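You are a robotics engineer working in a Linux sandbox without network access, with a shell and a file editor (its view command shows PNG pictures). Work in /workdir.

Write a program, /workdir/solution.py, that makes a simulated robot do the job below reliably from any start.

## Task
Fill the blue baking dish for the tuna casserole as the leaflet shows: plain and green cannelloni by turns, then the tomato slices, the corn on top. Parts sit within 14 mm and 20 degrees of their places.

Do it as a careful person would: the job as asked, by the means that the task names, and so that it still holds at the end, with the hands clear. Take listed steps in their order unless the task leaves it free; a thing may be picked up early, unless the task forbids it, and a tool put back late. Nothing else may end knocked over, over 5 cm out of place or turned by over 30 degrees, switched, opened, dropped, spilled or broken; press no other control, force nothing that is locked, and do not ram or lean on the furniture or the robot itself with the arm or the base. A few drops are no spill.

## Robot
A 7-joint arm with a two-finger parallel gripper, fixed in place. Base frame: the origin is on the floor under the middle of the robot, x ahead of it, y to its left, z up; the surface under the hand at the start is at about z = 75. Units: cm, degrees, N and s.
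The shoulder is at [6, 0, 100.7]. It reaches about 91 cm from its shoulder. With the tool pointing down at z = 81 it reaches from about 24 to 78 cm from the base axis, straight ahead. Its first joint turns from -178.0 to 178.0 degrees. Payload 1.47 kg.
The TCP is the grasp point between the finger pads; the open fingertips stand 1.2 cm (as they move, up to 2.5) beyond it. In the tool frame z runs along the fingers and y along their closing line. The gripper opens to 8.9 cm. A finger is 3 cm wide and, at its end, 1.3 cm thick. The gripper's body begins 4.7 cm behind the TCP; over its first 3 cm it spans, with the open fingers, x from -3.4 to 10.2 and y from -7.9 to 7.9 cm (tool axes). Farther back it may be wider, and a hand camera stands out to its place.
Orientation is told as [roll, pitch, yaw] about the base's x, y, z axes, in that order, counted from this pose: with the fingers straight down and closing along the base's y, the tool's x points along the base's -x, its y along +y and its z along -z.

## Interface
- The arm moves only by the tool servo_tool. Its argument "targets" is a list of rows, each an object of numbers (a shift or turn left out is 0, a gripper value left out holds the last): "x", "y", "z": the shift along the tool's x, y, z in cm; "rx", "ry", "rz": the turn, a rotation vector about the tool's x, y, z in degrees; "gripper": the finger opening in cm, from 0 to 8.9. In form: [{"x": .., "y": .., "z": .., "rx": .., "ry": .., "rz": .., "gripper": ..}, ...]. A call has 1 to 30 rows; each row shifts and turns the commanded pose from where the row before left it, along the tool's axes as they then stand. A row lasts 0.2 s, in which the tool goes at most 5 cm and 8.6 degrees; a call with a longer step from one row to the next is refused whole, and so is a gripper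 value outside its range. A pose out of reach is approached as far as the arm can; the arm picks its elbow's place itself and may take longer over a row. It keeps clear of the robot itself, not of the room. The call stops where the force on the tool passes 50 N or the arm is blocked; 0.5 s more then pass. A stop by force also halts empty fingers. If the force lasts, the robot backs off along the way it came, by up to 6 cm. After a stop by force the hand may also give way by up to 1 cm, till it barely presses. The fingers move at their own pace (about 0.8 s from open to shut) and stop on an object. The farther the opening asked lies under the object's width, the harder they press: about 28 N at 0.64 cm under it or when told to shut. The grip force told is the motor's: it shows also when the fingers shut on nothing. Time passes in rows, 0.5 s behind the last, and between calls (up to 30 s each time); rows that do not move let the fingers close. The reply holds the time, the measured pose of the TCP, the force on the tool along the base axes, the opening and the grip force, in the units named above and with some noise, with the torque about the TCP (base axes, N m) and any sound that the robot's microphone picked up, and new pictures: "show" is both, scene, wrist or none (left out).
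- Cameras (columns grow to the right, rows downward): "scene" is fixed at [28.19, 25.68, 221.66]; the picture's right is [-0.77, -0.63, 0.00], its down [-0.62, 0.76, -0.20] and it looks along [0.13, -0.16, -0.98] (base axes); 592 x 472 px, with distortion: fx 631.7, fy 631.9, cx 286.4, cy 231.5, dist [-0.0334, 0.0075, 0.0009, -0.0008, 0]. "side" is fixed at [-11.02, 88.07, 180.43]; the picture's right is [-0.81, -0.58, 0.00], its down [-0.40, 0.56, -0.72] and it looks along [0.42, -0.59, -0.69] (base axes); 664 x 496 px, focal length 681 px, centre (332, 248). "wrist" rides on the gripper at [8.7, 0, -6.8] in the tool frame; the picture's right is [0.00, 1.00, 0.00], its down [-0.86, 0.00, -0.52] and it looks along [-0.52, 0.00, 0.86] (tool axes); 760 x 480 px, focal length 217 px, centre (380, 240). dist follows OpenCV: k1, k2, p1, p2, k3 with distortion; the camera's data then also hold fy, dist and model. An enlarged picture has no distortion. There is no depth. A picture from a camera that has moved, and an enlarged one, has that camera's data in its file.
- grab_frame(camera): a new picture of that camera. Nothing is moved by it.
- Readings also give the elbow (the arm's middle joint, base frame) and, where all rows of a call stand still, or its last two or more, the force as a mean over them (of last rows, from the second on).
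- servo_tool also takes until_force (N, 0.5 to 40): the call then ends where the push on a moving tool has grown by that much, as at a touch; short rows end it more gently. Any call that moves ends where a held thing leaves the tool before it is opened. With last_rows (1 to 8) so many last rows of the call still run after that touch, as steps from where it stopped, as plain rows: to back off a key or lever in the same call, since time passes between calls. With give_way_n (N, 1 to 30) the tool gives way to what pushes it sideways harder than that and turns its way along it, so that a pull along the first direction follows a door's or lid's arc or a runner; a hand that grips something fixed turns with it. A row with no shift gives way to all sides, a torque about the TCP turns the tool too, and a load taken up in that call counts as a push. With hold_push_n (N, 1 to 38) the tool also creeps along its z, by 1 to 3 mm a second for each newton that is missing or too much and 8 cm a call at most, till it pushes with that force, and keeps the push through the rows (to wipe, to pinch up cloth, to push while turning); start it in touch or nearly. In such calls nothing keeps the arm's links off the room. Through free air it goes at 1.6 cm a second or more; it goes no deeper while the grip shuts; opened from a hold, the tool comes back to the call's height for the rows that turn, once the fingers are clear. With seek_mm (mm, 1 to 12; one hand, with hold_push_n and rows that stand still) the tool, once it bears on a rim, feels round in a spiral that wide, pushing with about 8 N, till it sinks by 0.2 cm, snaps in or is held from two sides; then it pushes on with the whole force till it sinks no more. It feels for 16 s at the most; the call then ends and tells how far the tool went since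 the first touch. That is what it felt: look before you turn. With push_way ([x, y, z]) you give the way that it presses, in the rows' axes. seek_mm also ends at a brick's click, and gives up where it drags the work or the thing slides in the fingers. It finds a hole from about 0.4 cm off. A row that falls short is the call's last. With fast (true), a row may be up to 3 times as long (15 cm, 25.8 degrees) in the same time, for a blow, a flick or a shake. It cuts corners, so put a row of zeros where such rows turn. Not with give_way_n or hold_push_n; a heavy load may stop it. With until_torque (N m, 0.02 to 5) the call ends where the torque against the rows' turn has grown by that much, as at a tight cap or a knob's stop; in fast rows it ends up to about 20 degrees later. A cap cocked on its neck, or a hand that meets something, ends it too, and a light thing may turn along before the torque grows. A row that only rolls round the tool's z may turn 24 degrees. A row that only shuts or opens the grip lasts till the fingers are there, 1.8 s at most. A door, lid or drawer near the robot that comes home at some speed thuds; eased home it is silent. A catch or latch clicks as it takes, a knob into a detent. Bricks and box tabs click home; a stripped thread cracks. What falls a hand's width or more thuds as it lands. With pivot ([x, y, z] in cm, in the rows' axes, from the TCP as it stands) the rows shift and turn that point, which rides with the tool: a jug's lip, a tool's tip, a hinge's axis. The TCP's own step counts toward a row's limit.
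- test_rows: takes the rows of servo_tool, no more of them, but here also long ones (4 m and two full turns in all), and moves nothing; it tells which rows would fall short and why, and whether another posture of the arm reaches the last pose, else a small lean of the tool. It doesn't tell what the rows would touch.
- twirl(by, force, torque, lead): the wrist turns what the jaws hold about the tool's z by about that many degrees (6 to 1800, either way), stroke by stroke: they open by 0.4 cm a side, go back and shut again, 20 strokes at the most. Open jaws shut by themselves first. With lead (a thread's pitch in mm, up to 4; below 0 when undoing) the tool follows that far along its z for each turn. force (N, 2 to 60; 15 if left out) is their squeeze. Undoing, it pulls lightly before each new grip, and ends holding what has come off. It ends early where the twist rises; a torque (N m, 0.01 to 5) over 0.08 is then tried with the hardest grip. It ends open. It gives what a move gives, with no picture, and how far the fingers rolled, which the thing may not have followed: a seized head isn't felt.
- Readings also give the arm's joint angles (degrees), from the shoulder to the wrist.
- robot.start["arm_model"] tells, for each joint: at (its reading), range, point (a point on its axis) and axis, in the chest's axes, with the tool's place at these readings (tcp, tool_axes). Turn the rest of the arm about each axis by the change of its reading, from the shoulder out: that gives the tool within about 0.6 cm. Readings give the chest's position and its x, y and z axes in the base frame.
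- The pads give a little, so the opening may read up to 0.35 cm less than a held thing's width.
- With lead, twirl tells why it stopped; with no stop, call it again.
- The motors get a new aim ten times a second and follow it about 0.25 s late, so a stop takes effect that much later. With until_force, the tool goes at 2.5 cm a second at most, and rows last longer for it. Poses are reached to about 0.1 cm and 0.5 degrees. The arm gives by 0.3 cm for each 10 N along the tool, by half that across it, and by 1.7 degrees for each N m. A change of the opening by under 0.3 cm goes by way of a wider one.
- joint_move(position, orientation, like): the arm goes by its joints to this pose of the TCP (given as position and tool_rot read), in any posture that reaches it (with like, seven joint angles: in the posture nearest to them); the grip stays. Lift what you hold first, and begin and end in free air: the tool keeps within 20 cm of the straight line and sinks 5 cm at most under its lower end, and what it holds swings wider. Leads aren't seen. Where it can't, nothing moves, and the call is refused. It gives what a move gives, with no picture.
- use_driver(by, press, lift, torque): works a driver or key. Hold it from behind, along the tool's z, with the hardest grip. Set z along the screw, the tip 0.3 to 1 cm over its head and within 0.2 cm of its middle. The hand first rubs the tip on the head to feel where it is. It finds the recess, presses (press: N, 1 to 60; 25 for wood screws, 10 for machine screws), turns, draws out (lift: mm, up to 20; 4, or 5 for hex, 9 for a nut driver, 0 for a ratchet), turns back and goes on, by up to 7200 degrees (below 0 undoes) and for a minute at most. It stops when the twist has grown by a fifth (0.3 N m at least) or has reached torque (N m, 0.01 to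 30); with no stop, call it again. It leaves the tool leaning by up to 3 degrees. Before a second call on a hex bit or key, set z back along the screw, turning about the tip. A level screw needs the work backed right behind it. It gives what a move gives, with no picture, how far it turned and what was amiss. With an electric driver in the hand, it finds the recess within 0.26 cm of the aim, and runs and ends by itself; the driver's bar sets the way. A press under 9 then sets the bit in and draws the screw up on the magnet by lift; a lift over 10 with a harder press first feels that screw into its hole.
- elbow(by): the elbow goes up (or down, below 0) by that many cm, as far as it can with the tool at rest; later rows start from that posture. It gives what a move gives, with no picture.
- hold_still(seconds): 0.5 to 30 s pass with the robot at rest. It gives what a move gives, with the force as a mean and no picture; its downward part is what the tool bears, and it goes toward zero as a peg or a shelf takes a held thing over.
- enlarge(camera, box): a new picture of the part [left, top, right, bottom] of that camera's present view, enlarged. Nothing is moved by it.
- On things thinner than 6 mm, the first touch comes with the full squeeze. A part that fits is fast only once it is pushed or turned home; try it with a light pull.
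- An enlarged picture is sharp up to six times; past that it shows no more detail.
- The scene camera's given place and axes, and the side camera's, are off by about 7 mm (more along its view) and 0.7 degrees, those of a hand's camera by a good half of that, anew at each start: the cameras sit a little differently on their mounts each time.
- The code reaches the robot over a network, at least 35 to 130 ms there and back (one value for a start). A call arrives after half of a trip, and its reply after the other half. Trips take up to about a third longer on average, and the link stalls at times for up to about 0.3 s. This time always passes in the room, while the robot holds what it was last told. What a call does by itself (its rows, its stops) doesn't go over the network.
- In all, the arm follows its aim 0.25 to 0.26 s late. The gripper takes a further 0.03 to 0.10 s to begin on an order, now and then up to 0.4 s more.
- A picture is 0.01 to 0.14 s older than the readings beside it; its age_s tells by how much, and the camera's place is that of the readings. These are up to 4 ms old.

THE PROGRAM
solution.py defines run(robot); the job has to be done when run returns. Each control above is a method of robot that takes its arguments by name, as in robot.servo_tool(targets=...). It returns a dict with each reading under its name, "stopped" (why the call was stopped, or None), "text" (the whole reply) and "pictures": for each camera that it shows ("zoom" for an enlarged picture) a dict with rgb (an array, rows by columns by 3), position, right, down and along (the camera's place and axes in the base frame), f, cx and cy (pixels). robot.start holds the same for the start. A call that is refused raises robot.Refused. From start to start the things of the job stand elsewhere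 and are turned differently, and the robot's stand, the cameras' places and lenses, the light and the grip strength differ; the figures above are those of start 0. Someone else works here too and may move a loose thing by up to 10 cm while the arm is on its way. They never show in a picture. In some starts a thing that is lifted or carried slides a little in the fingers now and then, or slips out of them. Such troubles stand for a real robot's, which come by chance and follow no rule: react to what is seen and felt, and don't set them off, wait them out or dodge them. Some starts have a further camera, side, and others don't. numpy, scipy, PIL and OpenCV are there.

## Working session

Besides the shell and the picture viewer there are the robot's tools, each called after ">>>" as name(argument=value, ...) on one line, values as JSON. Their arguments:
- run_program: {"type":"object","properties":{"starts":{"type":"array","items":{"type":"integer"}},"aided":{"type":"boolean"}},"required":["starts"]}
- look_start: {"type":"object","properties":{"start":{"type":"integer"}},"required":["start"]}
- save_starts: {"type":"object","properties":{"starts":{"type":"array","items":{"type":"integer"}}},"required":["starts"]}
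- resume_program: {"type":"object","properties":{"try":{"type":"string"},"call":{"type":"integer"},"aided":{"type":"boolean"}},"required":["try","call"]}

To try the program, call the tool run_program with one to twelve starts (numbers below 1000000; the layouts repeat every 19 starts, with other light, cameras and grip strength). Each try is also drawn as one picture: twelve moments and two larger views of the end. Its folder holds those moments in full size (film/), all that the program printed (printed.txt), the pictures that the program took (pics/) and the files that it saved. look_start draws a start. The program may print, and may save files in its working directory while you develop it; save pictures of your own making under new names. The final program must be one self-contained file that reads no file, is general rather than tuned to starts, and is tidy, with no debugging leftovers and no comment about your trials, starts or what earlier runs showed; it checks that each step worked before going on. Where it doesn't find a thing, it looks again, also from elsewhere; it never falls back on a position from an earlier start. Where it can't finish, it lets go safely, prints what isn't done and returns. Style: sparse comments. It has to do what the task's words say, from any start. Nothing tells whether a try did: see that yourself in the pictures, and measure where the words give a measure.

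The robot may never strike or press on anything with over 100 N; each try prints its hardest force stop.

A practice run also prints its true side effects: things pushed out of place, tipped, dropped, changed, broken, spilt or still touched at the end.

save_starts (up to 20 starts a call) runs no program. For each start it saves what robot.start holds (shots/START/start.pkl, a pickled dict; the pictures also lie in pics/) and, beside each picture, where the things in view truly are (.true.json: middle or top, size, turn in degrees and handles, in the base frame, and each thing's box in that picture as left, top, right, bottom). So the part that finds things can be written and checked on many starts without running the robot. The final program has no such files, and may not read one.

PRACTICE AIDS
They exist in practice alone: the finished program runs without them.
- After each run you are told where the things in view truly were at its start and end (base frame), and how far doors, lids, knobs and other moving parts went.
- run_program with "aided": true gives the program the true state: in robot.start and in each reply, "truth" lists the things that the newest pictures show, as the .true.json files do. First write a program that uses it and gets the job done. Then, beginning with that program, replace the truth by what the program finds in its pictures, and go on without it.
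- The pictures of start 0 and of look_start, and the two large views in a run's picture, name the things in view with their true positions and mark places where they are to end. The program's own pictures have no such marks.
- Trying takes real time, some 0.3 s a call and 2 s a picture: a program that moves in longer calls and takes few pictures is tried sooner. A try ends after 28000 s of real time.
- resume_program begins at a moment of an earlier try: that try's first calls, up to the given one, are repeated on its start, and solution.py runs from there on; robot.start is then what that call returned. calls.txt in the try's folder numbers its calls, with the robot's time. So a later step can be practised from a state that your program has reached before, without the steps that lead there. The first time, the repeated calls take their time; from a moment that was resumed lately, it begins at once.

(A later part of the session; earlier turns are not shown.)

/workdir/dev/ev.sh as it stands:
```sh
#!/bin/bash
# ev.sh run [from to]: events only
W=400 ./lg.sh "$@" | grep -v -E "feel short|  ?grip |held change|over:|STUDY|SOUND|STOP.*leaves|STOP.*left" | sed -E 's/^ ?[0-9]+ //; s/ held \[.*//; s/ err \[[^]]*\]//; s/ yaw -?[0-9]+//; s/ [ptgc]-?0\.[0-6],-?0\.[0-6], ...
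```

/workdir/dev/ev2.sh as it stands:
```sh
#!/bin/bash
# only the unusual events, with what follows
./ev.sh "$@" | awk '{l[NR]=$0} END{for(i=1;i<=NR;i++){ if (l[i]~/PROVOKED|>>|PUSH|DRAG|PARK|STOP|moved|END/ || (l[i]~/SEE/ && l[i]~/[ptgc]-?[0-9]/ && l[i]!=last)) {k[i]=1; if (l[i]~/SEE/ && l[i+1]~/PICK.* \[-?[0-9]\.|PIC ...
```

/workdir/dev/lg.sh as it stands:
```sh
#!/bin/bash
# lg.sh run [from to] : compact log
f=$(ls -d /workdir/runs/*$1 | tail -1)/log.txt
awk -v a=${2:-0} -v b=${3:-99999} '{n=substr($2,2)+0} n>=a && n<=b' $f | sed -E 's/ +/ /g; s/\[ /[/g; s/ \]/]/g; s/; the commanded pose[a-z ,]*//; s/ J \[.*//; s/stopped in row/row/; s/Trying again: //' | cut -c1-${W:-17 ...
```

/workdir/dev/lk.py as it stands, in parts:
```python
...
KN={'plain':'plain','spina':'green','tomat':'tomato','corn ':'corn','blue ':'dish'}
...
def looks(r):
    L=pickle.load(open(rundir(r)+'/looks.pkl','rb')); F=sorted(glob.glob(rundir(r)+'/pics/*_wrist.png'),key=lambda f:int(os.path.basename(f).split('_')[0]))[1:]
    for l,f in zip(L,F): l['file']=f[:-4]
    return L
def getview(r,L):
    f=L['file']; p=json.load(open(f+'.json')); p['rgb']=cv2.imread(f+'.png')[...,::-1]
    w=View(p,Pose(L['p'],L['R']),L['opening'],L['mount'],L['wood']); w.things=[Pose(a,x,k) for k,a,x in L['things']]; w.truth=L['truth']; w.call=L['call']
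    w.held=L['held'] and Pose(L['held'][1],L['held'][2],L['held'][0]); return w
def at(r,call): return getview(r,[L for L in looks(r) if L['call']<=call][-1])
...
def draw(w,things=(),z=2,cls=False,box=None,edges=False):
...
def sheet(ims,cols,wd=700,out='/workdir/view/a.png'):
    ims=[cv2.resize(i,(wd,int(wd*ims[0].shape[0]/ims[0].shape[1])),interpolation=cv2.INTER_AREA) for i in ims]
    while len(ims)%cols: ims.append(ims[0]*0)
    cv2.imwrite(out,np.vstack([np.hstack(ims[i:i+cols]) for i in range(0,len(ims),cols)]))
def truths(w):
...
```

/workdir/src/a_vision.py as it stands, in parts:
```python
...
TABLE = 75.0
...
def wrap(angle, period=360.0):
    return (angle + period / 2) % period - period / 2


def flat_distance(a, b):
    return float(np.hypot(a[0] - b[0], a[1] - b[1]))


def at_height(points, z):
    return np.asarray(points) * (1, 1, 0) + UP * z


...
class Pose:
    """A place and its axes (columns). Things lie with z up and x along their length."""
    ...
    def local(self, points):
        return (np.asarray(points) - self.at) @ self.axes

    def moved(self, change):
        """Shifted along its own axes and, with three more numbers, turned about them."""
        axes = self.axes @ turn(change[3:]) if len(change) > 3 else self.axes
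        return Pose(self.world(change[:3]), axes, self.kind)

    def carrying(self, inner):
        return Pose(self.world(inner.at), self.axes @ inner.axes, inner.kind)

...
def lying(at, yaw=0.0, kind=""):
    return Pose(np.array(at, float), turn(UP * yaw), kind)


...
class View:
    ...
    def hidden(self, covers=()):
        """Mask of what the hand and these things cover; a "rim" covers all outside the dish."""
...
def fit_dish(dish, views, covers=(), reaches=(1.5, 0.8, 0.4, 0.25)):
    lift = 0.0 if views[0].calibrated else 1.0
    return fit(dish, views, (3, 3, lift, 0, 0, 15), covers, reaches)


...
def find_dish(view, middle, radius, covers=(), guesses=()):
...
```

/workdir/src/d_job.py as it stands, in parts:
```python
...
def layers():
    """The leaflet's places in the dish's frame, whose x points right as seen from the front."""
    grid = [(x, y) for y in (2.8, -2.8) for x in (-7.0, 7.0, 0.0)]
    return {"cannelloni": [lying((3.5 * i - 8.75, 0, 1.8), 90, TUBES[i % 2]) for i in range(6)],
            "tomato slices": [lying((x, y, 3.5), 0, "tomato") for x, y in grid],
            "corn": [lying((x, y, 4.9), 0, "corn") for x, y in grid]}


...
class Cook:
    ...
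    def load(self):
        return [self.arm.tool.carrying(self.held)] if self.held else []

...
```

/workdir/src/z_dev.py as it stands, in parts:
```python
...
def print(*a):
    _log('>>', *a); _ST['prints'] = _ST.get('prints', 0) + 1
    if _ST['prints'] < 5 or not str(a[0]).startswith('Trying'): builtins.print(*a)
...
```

>>> run_program(starts=[2014,2015,2016,2017,2020,2021,2022,2023,2024,2027,2029,2031], aided=true)

```text
start 2014: the program ran to its end; ended at 708 s after 401 calls; force stops 0; side effects: none; picture: runs/028_start2014/film.png
truly, at the start (base frame, cm): blue baking dish middle [50.7, 5.5, 78.1], turned -82.0 degrees; plain cannelloni middle [39.7, 42.7, 77.2], turned 94.0 degrees; spinach cannelloni middle [52.7, 44.1, 77.0], turned -170.0 degrees; plain cannelloni middle [42.8, 34.8, 77.2], turned -85.0 degrees; spinach cannelloni middle [62.0, 34.2, 76.7], turned 49.0 degrees; plain cannelloni middle [36.5, 27.2, 77.2], turned -91.0 degrees; spinach cannelloni middle [50.3, 26.8, 77.2], turned -91.0 degrees; tomato slice middle [33.4, -16.6, 76.3], turned 145.0 degrees; corn wheel middle [66.3, -23.1, 75.9], turned 21.0 degrees; tomato slice middle [40.7, -16.6, 76.3], turned 124.0 degrees; corn wheel middle [55.7, -13.5, 76.7], turned -178.0 degrees; tomato slice middle [33.4, -24.4, 76.3], turned 144.0 degrees; corn wheel middle [32.9, 2.0, 75.9], turned 115.0 degrees; tomato slice middle [45.5, -24.4, 76.3], turned 84.0 degrees; corn wheel middle [55.7, -24.4, 76.7], turned 106.0 degrees; tomato slice middle [27.6, -36.7, 76.0], turned 162.0 degrees
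truly, at the end (base frame, cm): blue baking dish middle [50.7, 5.5, 78.1], turned -82.0 degrees; plain cannelloni middle [51.4, 0.6, 76.8], turned 98.0 degrees; spinach cannelloni middle [51.1, 3.8, 76.8], turned 98.0 degrees; plain cannelloni middle [50.6, 7.0, 76.8], turned -82.0 degrees; spinach cannelloni middle [52.0, -3.0, 76.8], turned -82.0 degrees; plain cannelloni middle [49.3, 13.8, 76.8], turned -82.0 degrees; spinach cannelloni middle [50.2, 10.1, 76.8], turned -82.0 degrees; tomato slice middle [54.8, -0.7, 78.5], turned -176.0 degrees; corn wheel middle [48.9, -1.6, 79.9], turned 59.0 degrees; tomato slice middle [52.8, 12.8, 78.5], turned 176.0 degrees; corn wheel middle [54.7, -0.7, 79.9], turned -155.0 degrees; tomato slice middle [47.3, 11.9, 78.5], turned 167.0 degrees; corn wheel middle [52.7, 13.0, 79.9], turned 124.0 degrees; tomato slice middle [53.8, 6.0, 78.5], turned 93.0 degrees; corn wheel middle [53.5, 6.0, 79.9], turned 144.0 degrees; tomato slice middle [47.9, 5.1, 78.5], turned 155.0 degrees
The dish is filled.

start 2015: the program ran to its end; ended at 753 s after 400 calls; force stops 0; side effects: none; picture: runs/028_start2015/film.png
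truly, at the start (base frame, cm): blue baking dish middle [27.0, 47.7, 78.1], turned -45.0 degrees; plain cannelloni middle [-12.2, 60.8, 76.2], turned -134.0 degrees; spinach cannelloni middle [-4.0, 71.9, 77.0], turned -153.0 degrees; plain cannelloni middle [0.6, 61.6, 77.2], turned -43.0 degrees; spinach cannelloni middle [10.3, 71.4, 77.2], turned -42.0 degrees; plain cannelloni middle [3.3, 48.5, 76.4], turned 89.0 degrees; spinach cannelloni middle [14.7, 67.0, 77.2], turned -44.0 degrees; tomato slice middle [21.7, 28.6, 75.5], turned -126.0 degrees; corn wheel middle [47.3, 35.5, 76.7], turned -127.0 degrees; tomato slice middle [36.0, 27.2, 76.3], turned 165.0 degrees; corn wheel middle [42.0, 49.3, 75.9], turned 53.0 degrees; tomato slice middle [30.4, 19.2, 76.3], turned -140.0 degrees; corn wheel middle [10.4, 42.6, 75.9], turned 7.0 degrees; tomato slice middle [41.1, 21.3, 76.3], turned 178.0 degrees; corn wheel middle [39.9, 33.4, 76.7], turned -136.0 degrees; tomato slice middle [40.8, 10.6, 76.3], turned 160.0 degrees
truly, at the end (base frame, cm): blue baking dish middle [27.0, 47.7, 78.1], turned -45.0 degrees; plain cannelloni middle [25.9, 48.7, 76.8], turned 135.0 degrees; spinach cannelloni middle [33.4, 41.6, 76.8], turned 135.0 degrees; plain cannelloni middle [21.4, 53.5, 76.8], turned -45.0 degrees; spinach cannelloni middle [28.1, 46.4, 76.8], turned -45.0 degrees; plain cannelloni middle [31.2, 43.7, 76.8], turned -45.0 degrees; spinach cannelloni middle [23.6, 51.2, 76.8], turned -45.0 degrees; tomato slice middle [24.1, 54.6, 78.5], turned -66.0 degrees; corn wheel middle [28.6, 49.4, 79.9], turned -99.0 degrees; tomato slice middle [33.8, 44.7, 78.5], turned -165.0 degrees; corn wheel middle [24.0, 54.4, 79.9], turned 82.0 degrees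; tomato slice middle [28.9, 49.9, 78.5], turned -109.0 degrees; corn wheel middle [33.6, 44.2, 79.9], turned -8.0 degrees; tomato slice middle [20.2, 50.3, 78.5], turned -152.0 degrees; corn wheel middle [19.9, 50.3, 79.9], turned -76.0 degrees; tomato slice middle [25.1, 45.5, 78.5], turned -170.0 degrees
The dish is filled.

start 2016: the program ran to its end; ended at 821 s after 453 calls; force stops 0; side effects: none; picture: runs/028_start2016/film.png
truly, at the start (base frame, cm): blue baking dish middle [48.5, -14.8, 78.1], turned -89.0 degrees; plain cannelloni middle [34.0, 21.5, 77.2], turned 4.0 degrees; spinach cannelloni middle [53.8, 22.4, 77.1], turned -142.0 degrees; plain cannelloni middle [35.4, 12.5, 77.2], turned -90.0 degrees; spinach cannelloni middle [49.2, 12.2, 77.2], turned -89.0 degrees; plain cannelloni middle [32.5, -2.4, 76.2], turned 98.0 degrees; spinach cannelloni middle [49.0, 6.0, 77.2], turned -91.0 degrees; tomato slice middle [28.0, -34.3, 76.0], turned -22.0 degrees; corn wheel middle [34.7, -13.3, 75.9], turned -149.0 degrees; tomato slice middle [40.7, -36.6, 76.3], turned 124.0 degrees; corn wheel middle [72.7, -53.5, 75.9], turned -123.0 degrees; tomato slice middle [33.4, -44.4, 76.3], turned 144.0 degrees; corn wheel middle [67.2, -33.8, 75.9], turned 9.0 degrees; tomato slice middle [42.1, -45.2, 76.3], turned -120.0 degrees; corn wheel middle [74.5, -38.7, 75.9], turned -169.0 degrees; tomato slice middle [27.9, -53.9, 76.0], turned -4.0 degrees
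truly, at the end (base frame, cm): blue baking dish middle [48.5, -14.8, 78.1], turned -89.0 degrees; plain cannelloni middle [48.5, -19.7, 76.8], turned -89.0 degrees; spinach cannelloni middle [48.9, -23.0, 76.8], turned -88.0 degrees; plain cannelloni middle [48.4, -13.2, 76.8], turned -89.0 degrees; spinach cannelloni middle [48.5, -16.4, 76.8], turned -88.0 degrees; plain cannelloni middle [48.2, -6.6, 76.8], turned 92.0 degrees; spinach cannelloni middle [48.4, -9.9, 76.8], turned -87.0 degrees; tomato slice middle [51.7, -21.5, 78.5], turned 7.0 degrees; corn wheel middle [50.9, -7.8, 79.9], turned -146.0 degrees; tomato slice middle [51.2, -7.8, 78.5], turned 126.0 degrees; corn wheel middle [45.7, -14.8, 79.9], turned -106.0 degrees; tomato slice middle [45.7, -7.9, 78.5], turned -155.0 degrees; corn wheel middle [45.8, -21.7, 79.9], turned -19.0 degrees; tomato slice middle [51.5, -14.7, 78.5], turned -87.0 degrees; corn wheel middle [45.4, -8.0, 79.9], turned -168.0 degrees; tomato slice middle [45.8, -14.8, 78.5], turned 7.0 degrees
The dish is filled.

start 2017: the program ran to its end; ended at 764 s after 413 calls; force stops 0; side effects: none; picture: runs/028_start2017/film.png
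truly, at the start (base frame, cm): blue baking dish middle [46.0, -0.4, 78.1], turned -9.0 degrees; plain cannelloni middle [42.4, 36.1, 77.2], turned -130.0 degrees; spinach cannelloni middle [57.0, 35.0, 76.9], turned -106.0 degrees; plain cannelloni middle [34.0, 27.4, 77.2], turned -88.0 degrees; spinach cannelloni middle [47.8, 27.6, 77.2], turned -87.0 degrees; plain cannelloni middle [35.8, 21.0, 77.2], turned -108.0 degrees; spinach cannelloni middle [44.7, 12.6, 76.2], turned 88.0 degrees; tomato slice middle [29.9, -20.5, 76.3], turned -43.0 degrees; corn wheel middle [48.4, -21.6, 76.7], turned 106.0 degrees; tomato slice middle [40.7, -21.6, 76.3], turned 124.0 degrees; corn wheel middle [55.7, -21.6, 76.7], turned 103.0 degrees; tomato slice middle [33.4, -29.4, 76.3], turned 144.0 degrees; corn wheel middle [52.9, -29.2, 76.7], turned 74.0 degrees; tomato slice middle [40.7, -29.4, 76.3], turned 137.0 degrees; corn wheel middle [49.5, -37.4, 76.7], turned 96.0 degrees; tomato slice middle [30.9, -38.1, 76.3], turned -88.0 degrees
truly, at the end (base frame, cm): blue baking dish middle [46.0, -0.4, 78.1], turned -9.0 degrees; plain cannelloni middle [47.5, -0.5, 76.8], turned 170.0 degrees; spinach cannelloni middle [37.9, 1.0, 76.8], turned -9.0 degrees; plain cannelloni middle [41.2, 0.4, 76.8], turned -10.0 degrees; spinach cannelloni middle [44.4, 0.0, 76.8], turned -10.0 degrees; plain cannelloni middle [54.3, -1.8, 76.8], turned -10.0 degrees; spinach cannelloni middle [50.6, -1.1, 76.8], turned 171.0 degrees; tomato slice middle [38.8, -2.1, 78.5], turned 22.0 degrees; corn wheel middle [52.4, -4.3, 79.9], turned -174.0 degrees; tomato slice middle [52.4, -4.2, 78.5], turned 130.0 degrees; corn wheel middle [38.9, -2.0, 79.9], turned 108.0 degrees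; tomato slice middle [45.6, -3.2, 78.5], turned -165.0 degrees; corn wheel middle [45.6, -3.1, 79.9], turned 107.0 degrees; tomato slice middle [53.1, 1.4, 78.5], turned 127.0 degrees; corn wheel middle [53.2, 1.6, 79.9], turned 132.0 degrees; tomato slice middle [46.3, 2.5, 78.5], turned -52.0 degrees
Trying again: the plain part isn't where it was.
The dish is filled.

start 2020: the program ran to its end; ended at 716 s after 399 calls; force stops 0; side effects: none; picture: runs/028_start2020/film.png
truly, at the start (base frame, cm): blue baking dish middle [34.1, 40.6, 78.1], turned -45.0 degrees; plain cannelloni middle [-3.3, 60.3, 76.8], turned 166.0 degrees; spinach cannelloni middle [7.7, 67.7, 77.2], turned 136.0 degrees; plain cannelloni middle [6.2, 52.9, 77.2], turned -42.0 degrees; spinach cannelloni middle [16.8, 66.6, 77.2], turned -45.0 degrees; plain cannelloni middle [12.8, 47.4, 77.2], turned 144.0 degrees; spinach cannelloni middle [24.2, 59.4, 77.2], turned -52.0 degrees; tomato slice middle [26.0, 25.8, 75.5], turned -38.0 degrees; corn wheel middle [51.8, 41.3, 75.9], turned 12.0 degrees; tomato slice middle [44.8, 24.1, 76.3], turned -155.0 degrees; corn wheel middle [63.7, 35.0, 75.9], turned 164.0 degrees; tomato slice middle [40.2, 12.7, 76.3], turned -54.0 degrees; corn wheel middle [55.6, 20.9, 76.7], turned 135.0 degrees; tomato slice middle [50.0, 15.6, 76.3], turned -180.0 degrees; corn wheel middle [61.1, 27.1, 76.7], turned 144.0 degrees; tomato slice middle [46.2, 3.3, 76.3], turned -114.0 degrees
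truly, at the end (base frame, cm): blue baking dish middle [34.0, 40.6, 78.1], turned -45.0 degrees; plain cannelloni middle [37.9, 36.8, 76.8], turned 136.0 degrees; spinach cannelloni middle [40.1, 34.6, 76.8], turned 136.0 degrees; plain cannelloni middle [32.7, 41.9, 76.8], turned -45.0 degrees; spinach cannelloni middle [35.3, 39.5, 76.8], turned -45.0 degrees; plain cannelloni middle [28.2, 46.6, 76.8], turned 135.0 degrees; spinach cannelloni middle [30.5, 44.1, 76.8], turned -45.0 degrees; tomato slice middle [31.2, 47.6, 78.5], turned -84.0 degrees; corn wheel middle [31.2, 47.3, 79.9], turned 27.0 degrees; tomato slice middle [41.0, 37.9, 78.5], turned -94.0 degrees; corn wheel middle [27.2, 43.6, 79.9], turned -166.0 degrees; tomato slice middle [36.0, 42.6, 78.5], turned -24.0 degrees; corn wheel middle [40.8, 37.8, 79.9], turned 165.0 degrees; tomato slice middle [27.2, 43.7, 78.5], turned -120.0 degrees; corn wheel middle [35.9, 42.6, 79.9], turned 173.0 degrees; tomato slice middle [31.9, 38.7, 78.5], turned -100.0 degrees
The dish is filled.

start 2021: the program ran to its end; ended at 764 s after 400 calls; force stops 0; side effects: none; picture: runs/028_start2021/film.png
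truly, at the start (base frame, cm): blue baking dish middle [42.5, 6.3, 78.1], turned 180.0 degrees; plain cannelloni middle [36.9, 44.9, 76.8], turned 128.0 degrees; spinach cannelloni middle [53.1, 42.8, 77.1], turned 170.0 degrees; plain cannelloni middle [40.1, 32.4, 77.2], turned -89.0 degrees; spinach cannelloni middle [56.4, 31.6, 77.2], turned -90.0 degrees; plain cannelloni middle [36.0, 19.9, 76.2], turned -99.0 degrees; spinach cannelloni middle [59.8, 16.9, 76.2], turned -1.0 degrees; tomato slice middle [30.0, -10.8, 76.0], turned 92.0 degrees; corn wheel middle [49.5, -6.5, 75.9], turned -153.0 degrees; tomato slice middle [40.7, -16.6, 76.3], turned 124.0 degrees; corn wheel middle [53.1, -19.6, 76.7], turned -62.0 degrees; tomato slice middle [33.4, -24.4, 76.3], turned 144.0 degrees; corn wheel middle [41.9, -7.3, 75.9], turned 116.0 degrees; tomato slice middle [40.7, -24.4, 76.3], turned 137.0 degrees; corn wheel middle [56.9, -33.0, 76.7], turned -91.0 degrees; tomato slice middle [33.4, -32.2, 76.3], turned 119.0 degrees
truly, at the end (base frame, cm): blue baking dish middle [42.5, 6.3, 78.1], turned 180.0 degrees; plain cannelloni middle [40.8, 6.3, 76.8], turned -180.0 degrees; spinach cannelloni middle [50.9, 6.3, 76.8], turned 180.0 degrees; plain cannelloni middle [47.4, 6.3, 76.8], turned 1.0 degrees; spinach cannelloni middle [44.3, 6.4, 76.8], turned 1.0 degrees; plain cannelloni middle [34.1, 6.2, 76.8], turned 1.0 degrees; spinach cannelloni middle [37.6, 6.5, 76.8], turned 0.0 degrees; tomato slice middle [49.4, 9.3, 78.5], turned -148.0 degrees; corn wheel middle [35.5, 9.4, 79.9], turned -32.0 degrees; tomato slice middle [35.4, 9.4, 78.5], turned 124.0 degrees; corn wheel middle [42.3, 9.4, 79.9], turned -32.0 degrees; tomato slice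 middle [35.5, 3.5, 78.5], turned -96.0 degrees; corn wheel middle [49.5, 9.5, 79.9], turned 116.0 degrees; tomato slice middle [42.4, 9.5, 78.5], turned -177.0 degrees; corn wheel middle [35.5, 3.4, 79.9], turned -46.0 degrees; tomato slice middle [42.6, 3.4, 78.5], turned 59.0 degrees
The dish is filled.

start 2022: the program ran to its end; ended at 900 s after 487 calls; force stops 0; side effects: none; picture: runs/028_start2022/film.png
truly, at the start (base frame, cm): blue baking dish middle [47.8, -5.4, 78.1], turned -90.0 degrees; plain cannelloni middle [37.7, 34.6, 76.8], turned 31.0 degrees; spinach cannelloni middle [48.9, 31.4, 77.2], turned 19.0 degrees; plain cannelloni middle [36.5, 22.1, 77.2], turned -88.0 degrees; spinach cannelloni middle [50.3, 22.2, 77.2], turned -87.0 degrees; plain cannelloni middle [31.4, 12.3, 77.2], turned 159.0 degrees; spinach cannelloni middle [44.0, 8.3, 76.2], turned -90.0 degrees; tomato slice middle [32.5, -8.0, 75.5], turned -33.0 degrees; corn wheel middle [59.3, -16.7, 75.9], turned -4.0 degrees; tomato slice middle [38.7, -24.2, 76.3], turned 97.0 degrees; corn wheel middle [56.9, -33.7, 76.7], turned 161.0 degrees; tomato slice middle [28.1, -31.0, 76.0], turned -109.0 degrees; corn wheel middle [69.7, -30.6, 75.9], turned -127.0 degrees; tomato slice middle [40.7, -34.4, 76.3], turned 137.0 degrees; corn wheel middle [71.3, -40.0, 75.9], turned 90.0 degrees; tomato slice middle [33.4, -42.2, 76.3], turned 119.0 degrees
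truly, at the end (base frame, cm): blue baking dish middle [47.8, -5.4, 78.1], turned -90.0 degrees; plain cannelloni middle [47.7, -4.0, 76.8], turned -90.0 degrees; spinach cannelloni middle [47.7, -0.4, 76.8], turned -90.0 degrees; plain cannelloni middle [48.0, -10.5, 76.8], turned -91.0 degrees; spinach cannelloni middle [47.9, -7.4, 76.8], turned -91.0 degrees; plain cannelloni middle [47.6, 3.0, 76.8], turned 90.0 degrees; spinach cannelloni middle [47.6, -13.8, 76.8], turned -92.0 degrees; tomato slice middle [50.7, 1.4, 78.5], turned -3.0 degrees; corn wheel middle [50.7, 1.7, 79.9], turned 11.0 degrees; tomato slice middle [50.7, -12.3, 78.5], turned 97.0 degrees; corn wheel middle [50.6, -5.4, 79.9], turned -169.0 degrees; tomato slice middle [45.2, 1.6, 78.5], turned -67.0 degrees; corn wheel middle [44.9, -5.5, 79.9], turned -112.0 degrees; tomato slice middle [50.7, -5.4, 78.5], turned -162.0 degrees; corn wheel middle [45.1, -12.2, 79.9], turned 120.0 degrees; tomato slice middle [44.8, -5.4, 78.5], turned -166.0 degrees
Trying again: the plain part slipped out.
Trying again: the tomato part slipped out.
The dish is filled.

start 2023: the program ran to its end; ended at 765 s after 416 calls; force stops 0; side effects: none; picture: runs/028_start2023/film.png
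truly, at the start (base frame, cm): blue baking dish middle [37.6, 37.1, 78.1], turned -45.0 degrees; plain cannelloni middle [0.9, 49.4, 77.2], turned -63.0 degrees; spinach cannelloni middle [20.2, 78.2, 76.2], turned -117.0 degrees; plain cannelloni middle [10.6, 47.5, 77.2], turned -43.0 degrees; spinach cannelloni middle [20.2, 57.4, 77.2], turned -42.0 degrees; plain cannelloni middle [10.5, 40.0, 77.2], turned 136.0 degrees; spinach cannelloni middle [24.7, 53.1, 77.2], turned -44.0 degrees; tomato slice middle [36.6, 10.1, 76.0], turned 116.0 degrees; corn wheel middle [28.3, 22.2, 75.9], turned 5.0 degrees; tomato slice middle [49.1, 19.7, 76.3], turned -87.0 degrees; corn wheel middle [37.3, 19.7, 75.9], turned 141.0 degrees; tomato slice middle [47.9, 6.4, 76.3], turned -171.0 degrees; corn wheel middle [61.5, 17.8, 76.7], turned -28.0 degrees; tomato slice middle [53.1, 11.5, 76.3], turned -178.0 degrees; corn wheel middle [75.6, 29.6, 75.9], turned 141.0 degrees; tomato slice middle [51.2, -4.1, 76.0], turned -113.0 degrees
truly, at the end (base frame, cm): blue baking dish middle [37.6, 37.1, 78.1], turned -45.0 degrees; plain cannelloni middle [41.2, 33.6, 76.8], turned -45.0 degrees; spinach cannelloni middle [43.6, 31.1, 76.8], turned 135.0 degrees; plain cannelloni middle [31.6, 42.8, 76.8], turned -45.0 degrees; spinach cannelloni middle [38.7, 35.8, 76.8], turned -46.0 degrees; plain cannelloni middle [36.4, 38.4, 76.8], turned 134.0 degrees; spinach cannelloni middle [34.2, 40.6, 76.8], turned -45.0 degrees; tomato slice middle [44.7, 34.4, 78.5], turned 146.0 degrees; corn wheel middle [34.5, 44.1, 79.9], turned 21.0 degrees; tomato slice middle [34.8, 44.0, 78.5], turned -57.0 degrees; corn wheel middle [44.5, 34.2, 79.9], turned 155.0 degrees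; tomato slice middle [30.8, 39.9, 78.5], turned -156.0 degrees; corn wheel middle [40.5, 30.0, 79.9], turned 2.0 degrees; tomato slice middle [39.6, 38.9, 78.5], turned -178.0 degrees; corn wheel middle [35.4, 34.9, 79.9], turned 171.0 degrees; tomato slice middle [35.5, 35.2, 78.5], turned -128.0 degrees
The dish is filled.

start 2024: the program ran to its end; ended at 887 s after 474 calls; force stops 0; side effects: none; picture: runs/028_start2024/film.png
truly, at the start (base frame, cm): blue baking dish middle [34.2, 41.5, 78.1], turned -46.0 degrees; plain cannelloni middle [4.3, 64.2, 77.1], turned -134.0 degrees; spinach cannelloni middle [6.1, 69.6, 76.8], turned -134.0 degrees; plain cannelloni middle [8.2, 52.7, 77.2], turned -39.0 degrees; spinach cannelloni middle [23.5, 71.9, 76.8], turned -14.0 degrees; plain cannelloni middle [12.9, 48.7, 77.2], turned -39.0 degrees; spinach cannelloni middle [25.0, 60.8, 77.2], turned -57.0 degrees; tomato slice middle [33.9, 14.4, 76.2], turned -169.0 degrees; corn wheel middle [49.5, 26.0, 76.7], turned 151.0 degrees; tomato slice middle [44.1, 20.6, 76.3], turned 169.0 degrees; corn wheel middle [22.0, 28.9, 75.9], turned -142.0 degrees; tomato slice middle [44.4, 9.9, 76.3], turned -171.0 degrees; corn wheel middle [55.6, 31.3, 76.7], turned 111.0 degrees; tomato slice middle [49.6, 15.1, 76.3], turned -178.0 degrees; corn wheel middle [70.9, 29.1, 75.9], turned 136.0 degrees; tomato slice middle [48.3, 0.2, 76.2], turned 53.0 degrees
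truly, at the end (base frame, cm): blue baking dish middle [34.2, 41.5, 78.1], turned -46.0 degrees; plain cannelloni middle [37.6, 38.1, 76.8], turned 135.0 degrees; spinach cannelloni middle [40.1, 35.6, 76.8], turned 134.0 degrees; plain cannelloni middle [33.0, 42.8, 76.8], turned -45.0 degrees; spinach cannelloni middle [35.3, 40.5, 76.8], turned -45.0 degrees; plain cannelloni middle [28.3, 47.4, 76.8], turned -46.0 degrees; spinach cannelloni middle [30.6, 45.2, 76.8], turned -46.0 degrees; tomato slice middle [40.9, 38.7, 78.5], turned -140.0 degrees; corn wheel middle [36.2, 43.4, 79.9], turned 180.0 degrees; tomato slice middle [31.6, 48.4, 78.5], turned -145.0 degrees; corn wheel middle [31.4, 48.5, 79.9], turned -159.0 degrees; tomato slice middle [27.4, 44.6, 78.5], turned -127.0 degrees; corn wheel middle [40.9, 38.5, 79.9], turned 125.0 degrees; tomato slice middle [36.1, 43.6, 78.5], turned -164.0 degrees; corn wheel middle [36.9, 34.6, 79.9], turned 166.0 degrees; tomato slice middle [32.1, 39.8, 78.5], turned 98.0 degrees
Trying again: the plain part isn't where it was.
Trying again: the plain part isn't where it was.
The dish is filled.

start 2027: the program ran to its end; ended at 816 s after 433 calls; force stops 0; side effects: none; picture: runs/028_start2027/film.png
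truly, at the start (base frame, cm): blue baking dish middle [32.6, 47.8, 78.1], turned -43.0 degrees; plain cannelloni middle [-0.3, 67.8, 77.0], turned -85.0 degrees; spinach cannelloni middle [14.0, 77.8, 77.2], turned -14.0 degrees; plain cannelloni middle [7.5, 59.0, 77.2], turned 128.0 degrees; spinach cannelloni middle [23.9, 76.5, 77.0], turned -54.0 degrees; plain cannelloni middle [11.8, 56.3, 77.2], turned -46.0 degrees; spinach cannelloni middle [21.9, 65.8, 77.2], turned -46.0 degrees; tomato slice middle [37.9, 21.3, 76.3], turned -172.0 degrees; corn wheel middle [39.8, 57.5, 75.9], turned -55.0 degrees; tomato slice middle [43.3, 26.3, 76.3], turned 166.0 degrees; corn wheel middle [53.8, 40.9, 76.7], turned 50.0 degrees; tomato slice middle [43.2, 15.6, 76.3], turned -174.0 degrees; corn wheel middle [68.5, 41.3, 75.9], turned 153.0 degrees; tomato slice middle [48.6, 20.6, 76.3], turned 179.0 degrees; corn wheel middle [56.6, 34.6, 76.7], turned -39.0 degrees; tomato slice middle [48.5, 9.9, 76.3], turned 161.0 degrees
truly, at the end (base frame, cm): blue baking dish middle [32.7, 47.8, 78.1], turned -43.0 degrees; plain cannelloni middle [26.6, 53.4, 76.8], turned -43.0 degrees; spinach cannelloni middle [38.9, 42.1, 76.8], turned -44.0 degrees; plain cannelloni middle [36.3, 44.2, 76.8], turned 136.0 degrees; spinach cannelloni middle [33.8, 46.7, 76.8], turned -44.0 degrees; plain cannelloni middle [31.4, 49.0, 76.8], turned -43.0 degrees; spinach cannelloni middle [29.2, 51.3, 76.8], turned -43.0 degrees; tomato slice middle [39.5, 45.5, 78.5], turned -110.0 degrees; corn wheel middle [39.3, 45.3, 79.9], turned -55.0 degrees; tomato slice middle [29.6, 54.7, 78.5], turned -176.0 degrees; corn wheel middle [34.5, 50.0, 79.9], turned 36.0 degrees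; tomato slice middle [25.5, 50.6, 78.5], turned -112.0 degrees; corn wheel middle [30.4, 45.8, 79.9], turned 155.0 degrees; tomato slice middle [34.6, 49.9, 78.5], turned -165.0 degrees; corn wheel middle [25.6, 50.7, 79.9], turned -9.0 degrees; tomato slice middle [30.6, 45.9, 78.5], turned -168.0 degrees
The dish is filled.

start 2029: the program ran to its end; ended at 824 s after 439 calls; force stops 0; side effects: none; picture: runs/028_start2029/film.png
truly, at the start (base frame, cm): blue baking dish middle [40.1, 43.4, 78.1], turned -108.0 degrees; plain cannelloni middle [8.2, 68.5, 77.2], turned 27.0 degrees; spinach cannelloni middle [14.4, 76.1, 76.9], turned -102.0 degrees; plain cannelloni middle [19.2, 60.6, 77.2], turned 27.0 degrees; spinach cannelloni middle [24.4, 70.3, 77.2], turned -45.0 degrees; plain cannelloni middle [15.9, 50.3, 77.2], turned -160.0 degrees; spinach cannelloni middle [30.2, 63.5, 77.2], turned -130.0 degrees; tomato slice middle [46.0, 22.5, 76.3], turned -170.0 degrees; corn wheel middle [56.6, 33.1, 76.7], turned 151.0 degrees; tomato slice middle [51.1, 27.6, 76.3], turned 169.0 degrees; corn wheel middle [67.7, 48.2, 75.9], turned 45.0 degrees; tomato slice middle [51.5, 17.0, 76.3], turned -171.0 degrees; corn wheel middle [62.1, 27.6, 76.7], turned 136.0 degrees; tomato slice middle [56.6, 22.1, 76.3], turned -178.0 degrees; corn wheel middle [67.2, 32.7, 76.7], turned 151.0 degrees; tomato slice middle [59.3, 6.5, 76.1], turned -175.0 degrees
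truly, at the end (base frame, cm): blue baking dish middle [40.1, 43.4, 78.1], turned -108.0 degrees; plain cannelloni middle [38.7, 38.7, 76.8], turned -107.0 degrees; spinach cannelloni middle [37.7, 35.5, 76.8], turned -106.0 degrees; plain cannelloni middle [40.7, 45.0, 76.8], turned -108.0 degrees; spinach cannelloni middle [39.7, 41.8, 76.8], turned -107.0 degrees; plain cannelloni middle [42.7, 51.4, 76.8], turned 72.0 degrees; spinach cannelloni middle [41.6, 48.2, 76.8], turned 72.0 degrees; tomato slice middle [40.8, 35.9, 78.5], turned -127.0 degrees; corn wheel middle [45.0, 49.1, 79.9], turned 179.0 degrees; tomato slice middle [45.1, 48.9, 78.5], turned -178.0 degrees; corn wheel middle [35.2, 37.5, 79.9], turned -2.0 degrees; tomato slice middle [39.5, 50.8, 78.5], turned -128.0 degrees; corn wheel middle [40.8, 35.7, 79.9], turned 134.0 degrees; tomato slice middle [43.0, 42.6, 78.5], turned -166.0 degrees; corn wheel middle [42.6, 42.6, 79.9], turned 179.0 degrees; tomato slice middle [37.5, 44.3, 78.5], turned -119.0 degrees
The dish is filled.

start 2031: the program ran to its end; ended at 743 s after 401 calls; force stops 0; side effects: none; picture: runs/028_start2031/film.png
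truly, at the start (base frame, cm): blue baking dish middle [46.3, -9.3, 78.1], turned -88.0 degrees; plain cannelloni middle [31.5, 24.6, 77.2], turned 96.0 degrees; spinach cannelloni middle [68.7, 18.7, 76.2], turned -122.0 degrees; plain cannelloni middle [33.8, 18.2, 77.2], turned -87.0 degrees; spinach cannelloni middle [47.6, 18.6, 77.2], turned -86.0 degrees; plain cannelloni middle [34.0, 12.0, 77.2], turned -88.0 degrees; spinach cannelloni middle [47.7, 12.4, 77.2], turned -88.0 degrees; tomato slice middle [31.8, -15.0, 75.5], turned -64.0 degrees; corn wheel middle [62.7, -48.8, 75.9], turned 29.0 degrees; tomato slice middle [38.4, -33.1, 76.3], turned 126.0 degrees; corn wheel middle [53.2, -31.7, 76.7], turned -71.0 degrees; tomato slice middle [31.4, -41.2, 76.3], turned 146.0 degrees; corn wheel middle [46.9, -34.9, 76.7], turned 177.0 degrees; tomato slice middle [38.7, -40.9, 76.3], turned 139.0 degrees; corn wheel middle [54.0, -45.0, 76.7], turned -79.0 degrees; tomato slice middle [31.7, -49.0, 76.3], turned 121.0 degrees
truly, at the end (base frame, cm): blue baking dish middle [46.3, -9.3, 78.1], turned -88.0 degrees; plain cannelloni middle [46.4, -14.5, 76.8], turned 92.0 degrees; spinach cannelloni middle [46.7, -18.3, 76.8], turned -89.0 degrees; plain cannelloni middle [46.4, -7.8, 76.8], turned -89.0 degrees; spinach cannelloni middle [46.3, -11.1, 76.8], turned -88.0 degrees; plain cannelloni middle [45.9, -1.0, 76.8], turned -88.0 degrees; spinach cannelloni middle [46.0, -4.6, 76.8], turned -88.0 degrees; tomato slice middle [49.2, -2.1, 78.5], turned -48.0 degrees; corn wheel middle [43.6, -9.5, 79.9], turned 60.0 degrees; tomato slice middle [49.5, -16.3, 78.5], turned -172.0 degrees; corn wheel middle [49.0, -2.2, 79.9], turned -39.0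 degrees; tomato slice middle [43.1, -2.4, 78.5], turned 178.0 degrees; corn wheel middle [49.3, -16.5, 79.9], turned -145.0 degrees; tomato slice middle [49.3, -9.2, 78.5], turned 171.0 degrees; corn wheel middle [49.3, -9.3, 79.9], turned -47.0 degrees; tomato slice middle [43.4, -9.5, 78.5], turned 169.0 degrees
The dish is filled.
```

```bash
cd /workdir/dev; for d in ../runs/028_*; do r=$(basename $d); echo "== $r"; ./ev2.sh $r | cut -c1-140 | head -24; grep SHORT $d/log.txt | head -4 | sed -E 's/ +/ /g' | cut -c1-170; done
```

```text
== 028_start2014
#59 SEE . g0.7,-0.0,-0.0/1(0.7)
#402 >> The dish is filled.
#402 END cpu 147
== 028_start2015
#38 SEE p0.7,0.0,-0.0/1(0.8)
#115 SEE . . . . p0.7,0.1,-0.0/1(0.8)
#141 SEE p0.7,0.0,-0.0/0(0.7) . . . . .
#401 >> The dish is filled.
#401 END cpu 170
== 028_start2016
#347 PARK True
#385 PARK True
#423 PARK True
#454 >> The dish is filled.
#454 END cpu 165
== 028_start2017
#61 >> the plain part isn't where it was.
#414 >> The dish is filled.
#414 END cpu 170
== 028_start2020
#400 >> The dish is filled.
#400 END cpu 150
== 028_start2021
#401 >> The dish is filled.
#401 END cpu 158
== 028_start2022
#138 DRAG [0.02 -2.] green [-13.68 -4.35 2.44] tilt 29/180
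#160 PARK True
#457 PARK True
#488 >> The dish is filled.
#488 END cpu 218
== 028_start2023
#129 PARK True
#417 >> The dish is filled.
#417 END cpu 168
== 028_start2024
#91 PARK True
#114 >> the plain part isn't where it was.
#125 >> the plain part isn't where it was.
#150 PARK True
#444 PARK True
#475 >> The dish is filled.
#475 END cpu 215
== 028_start2027
#72 PARK True
#108 PARK True
#434 >> The dish is filled.
#434 END cpu 191
== 028_start2029
#130 PARK True
#304 dish moved inf
#409 PARK True
#440 >> The dish is filled.
#440 END cpu 176
== 028_start2031
#402 >> The dish is filled.
#402 END cpu 229
```

```bash
cd /workdir/dev; ./lg.sh 028_start2029 290 318; ./lg.sh 028_start2024 70 152 | grep -v "feel\|grip\|held change"; cat > worst.py <<'EOF'
# worst.py run-prefix : worst true end errors (aided runs), from all looks' truth
from lk import *
for d in sorted(glob.glob('/workdir/runs/%s*'%sys.argv[1])):
    L=pickle.load(open(d+'/looks.pkl','rb')); out=[]
    D=[Pose(a,x) for k,a,x in L[-1]['things'] if k=='dish'][0]
    T=[t for l in L[-3:] for t in l['truth']]; td=[t for t in T if t['name'][:4]=='blue'][-1]
    D=lying(at_height(td['centre'],TABLE),D.yaw+wrap(td['yaw']-D.yaw,180))
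    for name,places in layers().items():
        e=[]
        for p in places:
            c=[(np.linalg.norm(D.local(t['centre'])-p.at),t) for t in T if KN.get(t['name'][:5])==p.kind]
            dist,t=min(c,key=lambda a:a[0]) if c else (9,None)
            if dist<2.5: e.append((dist,min(t['tilt'],180-t['tilt'])))
        out.append('%d: %.1f/%d'%(len(e),max(a for a,b in e),max(b for a,b in e)) if e else '-')
    print(d[-9:],*out,sep='  ')
EOF
python worst.py 028
```

```text
 582 #293 PICK corn [5.01 18.72 1.67] err [-0. 0.17 0.03] yaw 0 tilt 2/0 post [60. -48. 0. 0.] 5.9
 588 #296 feel short 0.49 off [-0.02 -0.] F [-0.2, -0.8, 0.9] touch
 591 #298 grip 2.60 -> 4.13 23.8 F [-0.1, -0.4, 0.0]
 596 #302 held change [0.02 0.08 0.07] 1 share 0.97
 599 #304 dish moved inf
 599 #304 over: dish [-0.23 0.11 -0.11] yaw 1 tilt 0/0 | held [0.02 0.04 -0.02] yaw 0 tilt 24/25
 602 #306 held change [-0.01 0.03 0.02] 0 share 1.00
 602 #306 over: dish [0.11 0.18 0.] yaw 1 tilt 0/0 | held [-0. 0.09 -0.06] yaw 0 tilt 1/1
 604 #308 PUT [-7. 2.8] at [-6.9 2.88 4.9] tilt 0 fall 0.0 held [0.04 0.11 1.61] post [63. -39. 1. 0.]
 608 #309 feel short 0.56 off [-0.06 0.] F [0.4, 0.0, 1.1] touch
 609 #310 grip 4.58 -> 4.61 0.0 F [0.0, 0.0, 0.0]
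 613 #313 SEE c0.1,0.0,0.0/0(0.1)
 619 #317 PICK corn [8.62 25.62 1.63] err [-0.06 0.17 0.07] yaw 0 tilt 2/0 post [62. -11. 0. 0.] 5.9
 139 #71 PUT [-1.75 0.] at [-1.66 0. 3.6] tilt 0 fall 1.8 held [0.18 -0.06 2.11] post [50. -13. 1. 0.]
 148 #76 SEE p0.4,-0.2,-0.0/4(0.4) g0.2,-0.2,-0.0/2(0.1) p0.1,-0.0,-0.0/0(0.1)
 160 #80 PICK green [-29.23 13.47 1.77] err [-0.02 -0.14 0.02] yaw -0 tilt 7/7 post [73. -1. 6. 23.] 4.9
 182 #91 PARK True
 184 #93 SEE p0.4,-0.2,-0.0/3(0.4) g0.2,-0.2,-0.0/2(0.1) p0.1,-0.0,-0.0/1(0.1)
 192 #97 PICK green [-20.3 6.96 2.24] err [-0.02 -0.11 -0.04] yaw 0 tilt 1/0 post [64. -39. 0. 0.] 4.9
 205 #105 over: dish [0.05 -0.14 0.] yaw 0 tilt 0/0 | held [0.05 -0.07 -0.06] yaw 1 tilt 1/0
 206 #107 PUT [1.75 0.] at [1.66 0. 3.8] tilt 0 fall 2.0 held [-0.03 -0.1 1.94] post [50. -10. 1. 1.]
 215 #112 SEE p0.4,-0.2,-0.0/3(0.4) g0.2,-0.2,-0.0/3(0.1) p0.1,-0.0,-0.0/2(0.0) g-0.3,-0.0,-0.0/3(0.3)
 225 #114 >> the plain part isn't where it was.
 235 #123 STUDY 0 4->4 unsure 15s
 235 #123 SEE p0.5,-0.3,-0.0/0(0.4) g0.2,-0.1,-0.0/0(0.1) p0.1,-0.1,-0.0/0(0.0) g-0.3,-0.0,-0.0/0(0.3)
 259 #125 >> the plain part isn't where it was.
 268 #134 STUDY 1 4->4 unsure 13s
 268 #134 SEE p0.5,-0.2,-0.0/0(0.4) g0.2,-0.1,-0.0/0(0.1) p0.1,-0.0,-0.0/0(0.0) g-0.3,-0.0,-0.0/0(0.3)
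 297 #138 PICK plain [-37.03 -5.6 1.99] err [0.06 -0.05 0.09] yaw -0 tilt 11/10 post [64. 46. 24. 10.] 4.2
 321 #150 PARK True
 324 #152 SEE p0.4,-0.2,-0.0/4(0.4) g0.2,-0.2,-0.0/3(0.1) p0.1,-0.1,-0.0/2(0.0) g-0.3,-0.0,-0.0/2(0.3)
start2014  6: 0.6/0  5: 0.5/0  4: 0.4/0
start2015  6: 0.7/0  5: 0.4/0  4: 0.6/0
start2016  6: 0.6/0  5: 0.4/0  4: 0.3/0
start2017  6: 0.6/0  5: 0.3/0  4: 0.4/0
start2020  6: 0.4/0  5: 0.3/0  4: 0.3/0
start2021  6: 0.4/0  5: 0.4/0  4: 0.4/0
start2022  6: 0.4/0  5: 0.2/0  4: 0.2/0
start2023  6: 0.5/0  5: 0.3/0  4: 0.3/0
start2024  6: 0.5/0  5: 0.3/0  4: 0.2/0
start2027  6: 0.5/0  5: 0.5/0  4: 0.5/0
start2029  6: 0.5/0  5: 0.3/0  4: 0.3/0
start2031  6: 0.6/0  5: 0.4/0  4: 0.3/0
```

```bash
cd /workdir/dev; python - <<'EOF'
from lk import *
w=at('028_start2029',301); dish=[t for t in w.things if t.kind=='dish'][0]; leaf=[t for t in w.things if t.kind=='leaflet'][0]
cov=[leaf,w.tool.carrying(w.held)]
print(w.call,fit_dish(dish,[w],cov)[1],fit_dish(dish,[w],cov[1:])[1],fit_dish(dish,[w],cov)[0].at-dish.at,[t.at-dish.at for t in truths(w) if t.kind=='dish'])
a=draw(w,[dish],1,False,None,True); b=draw(w,[dish],1,True); h=w.hidden(cov); b[h>.5]//=2
w2=at('028_start2024',113); w3=at('028_start2024',124)
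sheet([a,b,draw(w2,[t for t in w2.things if t.kind=='plain'],1),draw(w3,[t for t in w3.things if t.kind=='plain'],1)],2,600)
for x in (w2,w3): print([t.at.round(1) for t in x.things if t.kind=='plain' and flat_distance(t.at,(34,41))>13],[t.at for t in truths(x) if t.kind=='plain'and flat_distance(t.at,(34,41))>13])
EOF
```

```text
301 0.5238095238095238 0.5238095238095238 [ 0.07 -0.05  0.  ] [array([-0.08,  0.1 ,  0.  ])]
[array([55.7,  2.5, 76.6]), array([39.9,  5.7, 76.9]), array([ 4.3, 64.2, 77.1])] [array([ 4.3, 64.2, 77.1])]
[array([39.9,  5.7, 76.9]), array([ 4.3, 64.2, 77.1])] [array([ 4.3, 64.2, 77.1])]
```

View /workdir/view/a.png

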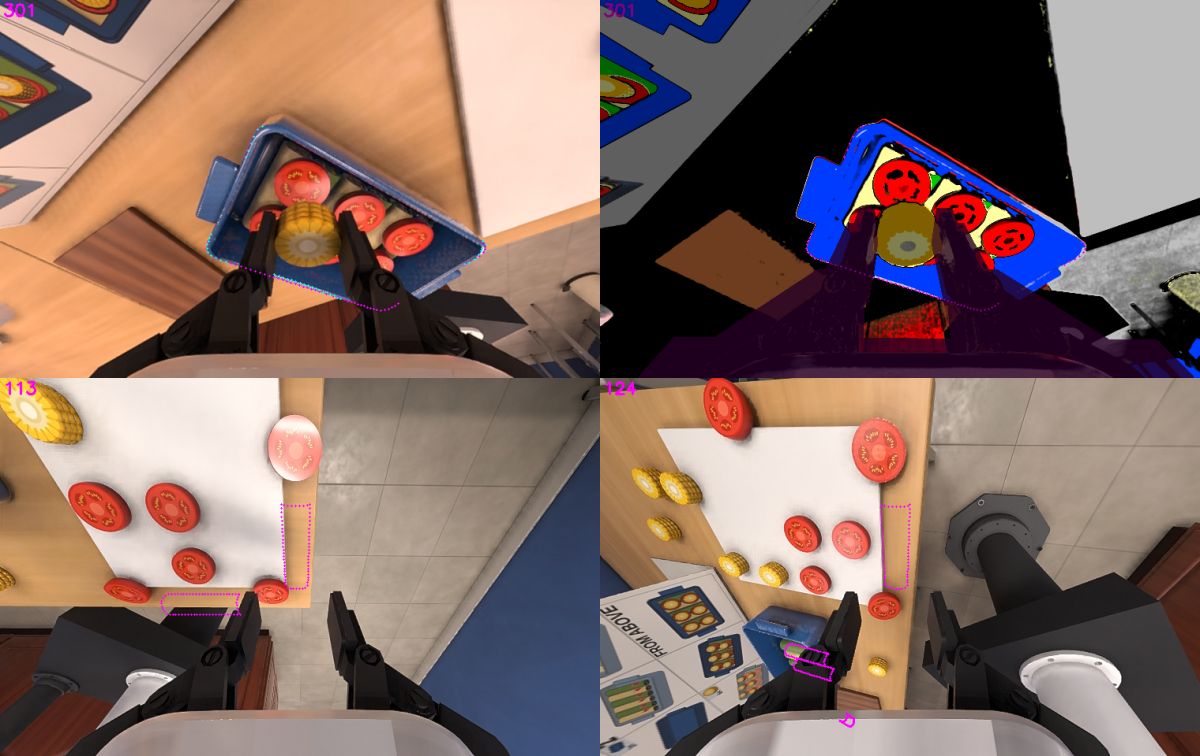

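```bash
cd /workdir/dev; cat > ev8.py <<'EOF'
from lk import *
from multiprocessing import Pool
def job(r):
    out=[];wrong=[]
    for l in looks(r):
        if 'file' not in l or not l['mount'].any(): continue
        dish=[Pose(a,x,k) for k,a,x in l['things'] if k=='dish'][0]
        if flat_distance(l['p'],dish.at)>11 or l['p'][2]>95: continue
        w=getview(r,l); cov=[t for t in w.things if t.kind=='leaflet']+([w.tool.carrying(w.held)] if w.held else [])
        d,s=fit_dish(dish,[w],cov); out.append(s)
        if len(out)%6==0:
            for sh in ((3,0,0),(0,3,0),(-6,0,0),(0,-2.5,0)):
                g=dish.moved(np.array(sh,float)); d2,s2=fit_dish(g,[w],cov)
                if flat_distance(d2.at,g.at)<0.7: wrong.append(s2)
    return '%s n%d low %s | stale accepted %s'%(r[-9:],len(out),np.sort(out)[:4],np.sort(wrong)[::-1][:3])
with Pool(2) as Q: print(*Q.map(job,sorted(glob.glob('/workdir/runs/028*')+glob.glob('/workdir/runs/020*')),1),sep='\n')
EOF
python ev8.py
```

```text
start1018 n47 low [0.75 0.78 0.78 0.79] | stale accepted [0.55 0.55 0.53]
start1030 n87 low [0.57 0.57 0.6  0.61] | stale accepted [0.56 0.56 0.55]
start1037 n47 low [0.45 0.61 0.61 0.64] | stale accepted [0.58 0.49 0.1 ]
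start1047 n83 low [0.71 0.74 0.77 0.77] | stale accepted [0.65 0.58 0.58]
start1086 n87 low [0.74 0.75 0.76 0.77] | stale accepted [0.71 0.69 0.67]
start1095 n84 low [0.73 0.76 0.79 0.79] | stale accepted [0.75 0.74 0.72]
start1097 n87 low [0.71 0.75 0.77 0.77] | stale accepted [0.6  0.59 0.59]
0_start98 n45 low [0.76 0.78 0.8  0.81] | stale accepted [0.75 0.71 0.64]
start2014 n45 low [0.79 0.81 0.82 0.84] | stale accepted [0.52 0.42 0.42]
start2015 n45 low [0.67 0.71 0.72 0.77] | stale accepted [0.52 0.5  0.45]
start2016 n48 low [0.67 0.67 0.73 0.74] | stale accepted [0.56 0.54 0.52]
start2017 n48 low [0.73 0.76 0.79 0.84] | stale accepted [0.74 0.64 0.63]
start2020 n45 low [0.73 0.8  0.83 0.84] | stale accepted [0.57 0.55 0.48]
start2021 n45 low [0.64 0.67 0.68 0.73] | stale accepted [0.56 0.51 0.42]
start2022 n54 low [0.71 0.76 0.79 0.83] | stale accepted [0.57 0.14 0.08]
start2023 n46 low [0.8  0.81 0.82 0.85] | stale accepted [0.73 0.58 0.56]
start2024 n54 low [0.75 0.8  0.84 0.87] | stale accepted [0.56 0.48 0.08]
start2027 n48 low [0.46 0.63 0.74 0.76] | stale accepted [0.52 0.08 0.07]
start2029 n48 low [0.52 0.57 0.62 0.74] | stale accepted [0.72 0.59 0.19]
start2031 n45 low [0.68 0.8  0.8  0.81] | stale accepted [0.62 0.57 0.52]
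```

```bash
cd /workdir/dev; grep -H "dish moved" ../runs/*/log.txt | sed -E 's/ +/ /g; s/.*runs.//; s/.log.txt//' | head -20; cat > ev9.py <<'EOF'
from lk import *
from multiprocessing import Pool
def job(r):
    rng=np.random.default_rng(0); n=bad=none=0; k=0; B=[]
    for l in looks(r):
        if 'file' not in l or not l['mount'].any(): continue
        dish=[Pose(a,x,k) for k,a,x in l['things'] if k=='dish'][0]
        if flat_distance(l['p'],dish.at)>11 or l['p'][2]>95: continue
        k+=1
        if k%2: continue
        w=getview(r,l); cov=[t for t in w.things if t.kind=='leaflet']+([w.tool.carrying(w.held)] if w.held else [])
        g=dish.moved(np.array([rng.choice([-1,1])*rng.uniform(2,9),rng.normal()*.5,0,0,0,0])); d=find_dish(w,g.at,28.0,cov,[g]); n+=1
        if d is None: none+=1
        elif flat_distance(d.at,dish.at)>0.7: bad+=1; B.append((l['call'],round(flat_distance(d.at,dish.at),1)))
    return '%s n%d none %d bad %s'%(r[-9:],n,none,B)
with Pool(2) as Q: print(*Q.map(job,sorted(glob.glob('/workdir/runs/028*')),1),sep='\n')
EOF
python ev9.py
```

```text
009_start46: 230 #123 dish moved inf
009_start46: 240 #127 dish moved inf
009_start51: 64 #30 dish moved 10.0
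009_start51: 66 #32 dish moved 9.9
009_start53: 289 #147 dish moved 0.6
009_start53: 297 #149 dish moved 0.6
009_start53: 306 #151 dish moved 0.7
009_start53: 314 #153 dish moved 0.6
012_start64: 81 #37 dish moved 3.3
013_start93: 567 #313 dish moved inf
013_start93: 571 #315 dish moved 0.7
014_start97: 1890 #967 dish moved 0.5
020_start1037: 114 #54 dish moved inf
020_start1037: 118 #56 dish moved 1.0
022_start1097: 1898 #727 dish moved 0.5
022_start1097: 2043 #761 dish moved 0.5
028_start2029: 599 #304 dish moved inf
start2014 n22 none 6 bad [(285, 2.5)]
start2015 n22 none 4 bad [(30, 3.8), (49, 1.5)]
start2016 n24 none 5 bad [(303, 2.1), (399, 2.6)]
start2017 n24 none 0 bad [(30, 3.1)]
start2020 n22 none 3 bad [(283, 1.2), (343, 4.2)]
start2021 n22 none 2 bad []
start2022 n27 none 1 bad [(30, 3.7), (202, 9.1), (353, 1.4), (413, 4.3)]
start2023 n23 none 4 bad [(30, 4.4), (191, 6.3), (231, 1.0)]
start2024 n27 none 2 bad [(30, 2.9), (182, 3.4), (340, 1.9), (400, 4.2)]
start2027 n24 none 4 bad [(30, 3.8), (159, 2.7)]
start2029 n24 none 1 bad [(192, 6.0), (305, 4.3), (325, 1.3), (365, 1.8), (385, 0.9)]
start2031 n22 none 2 bad [(30, 3.5), (127, 3.2), (365, 4.0)]
```

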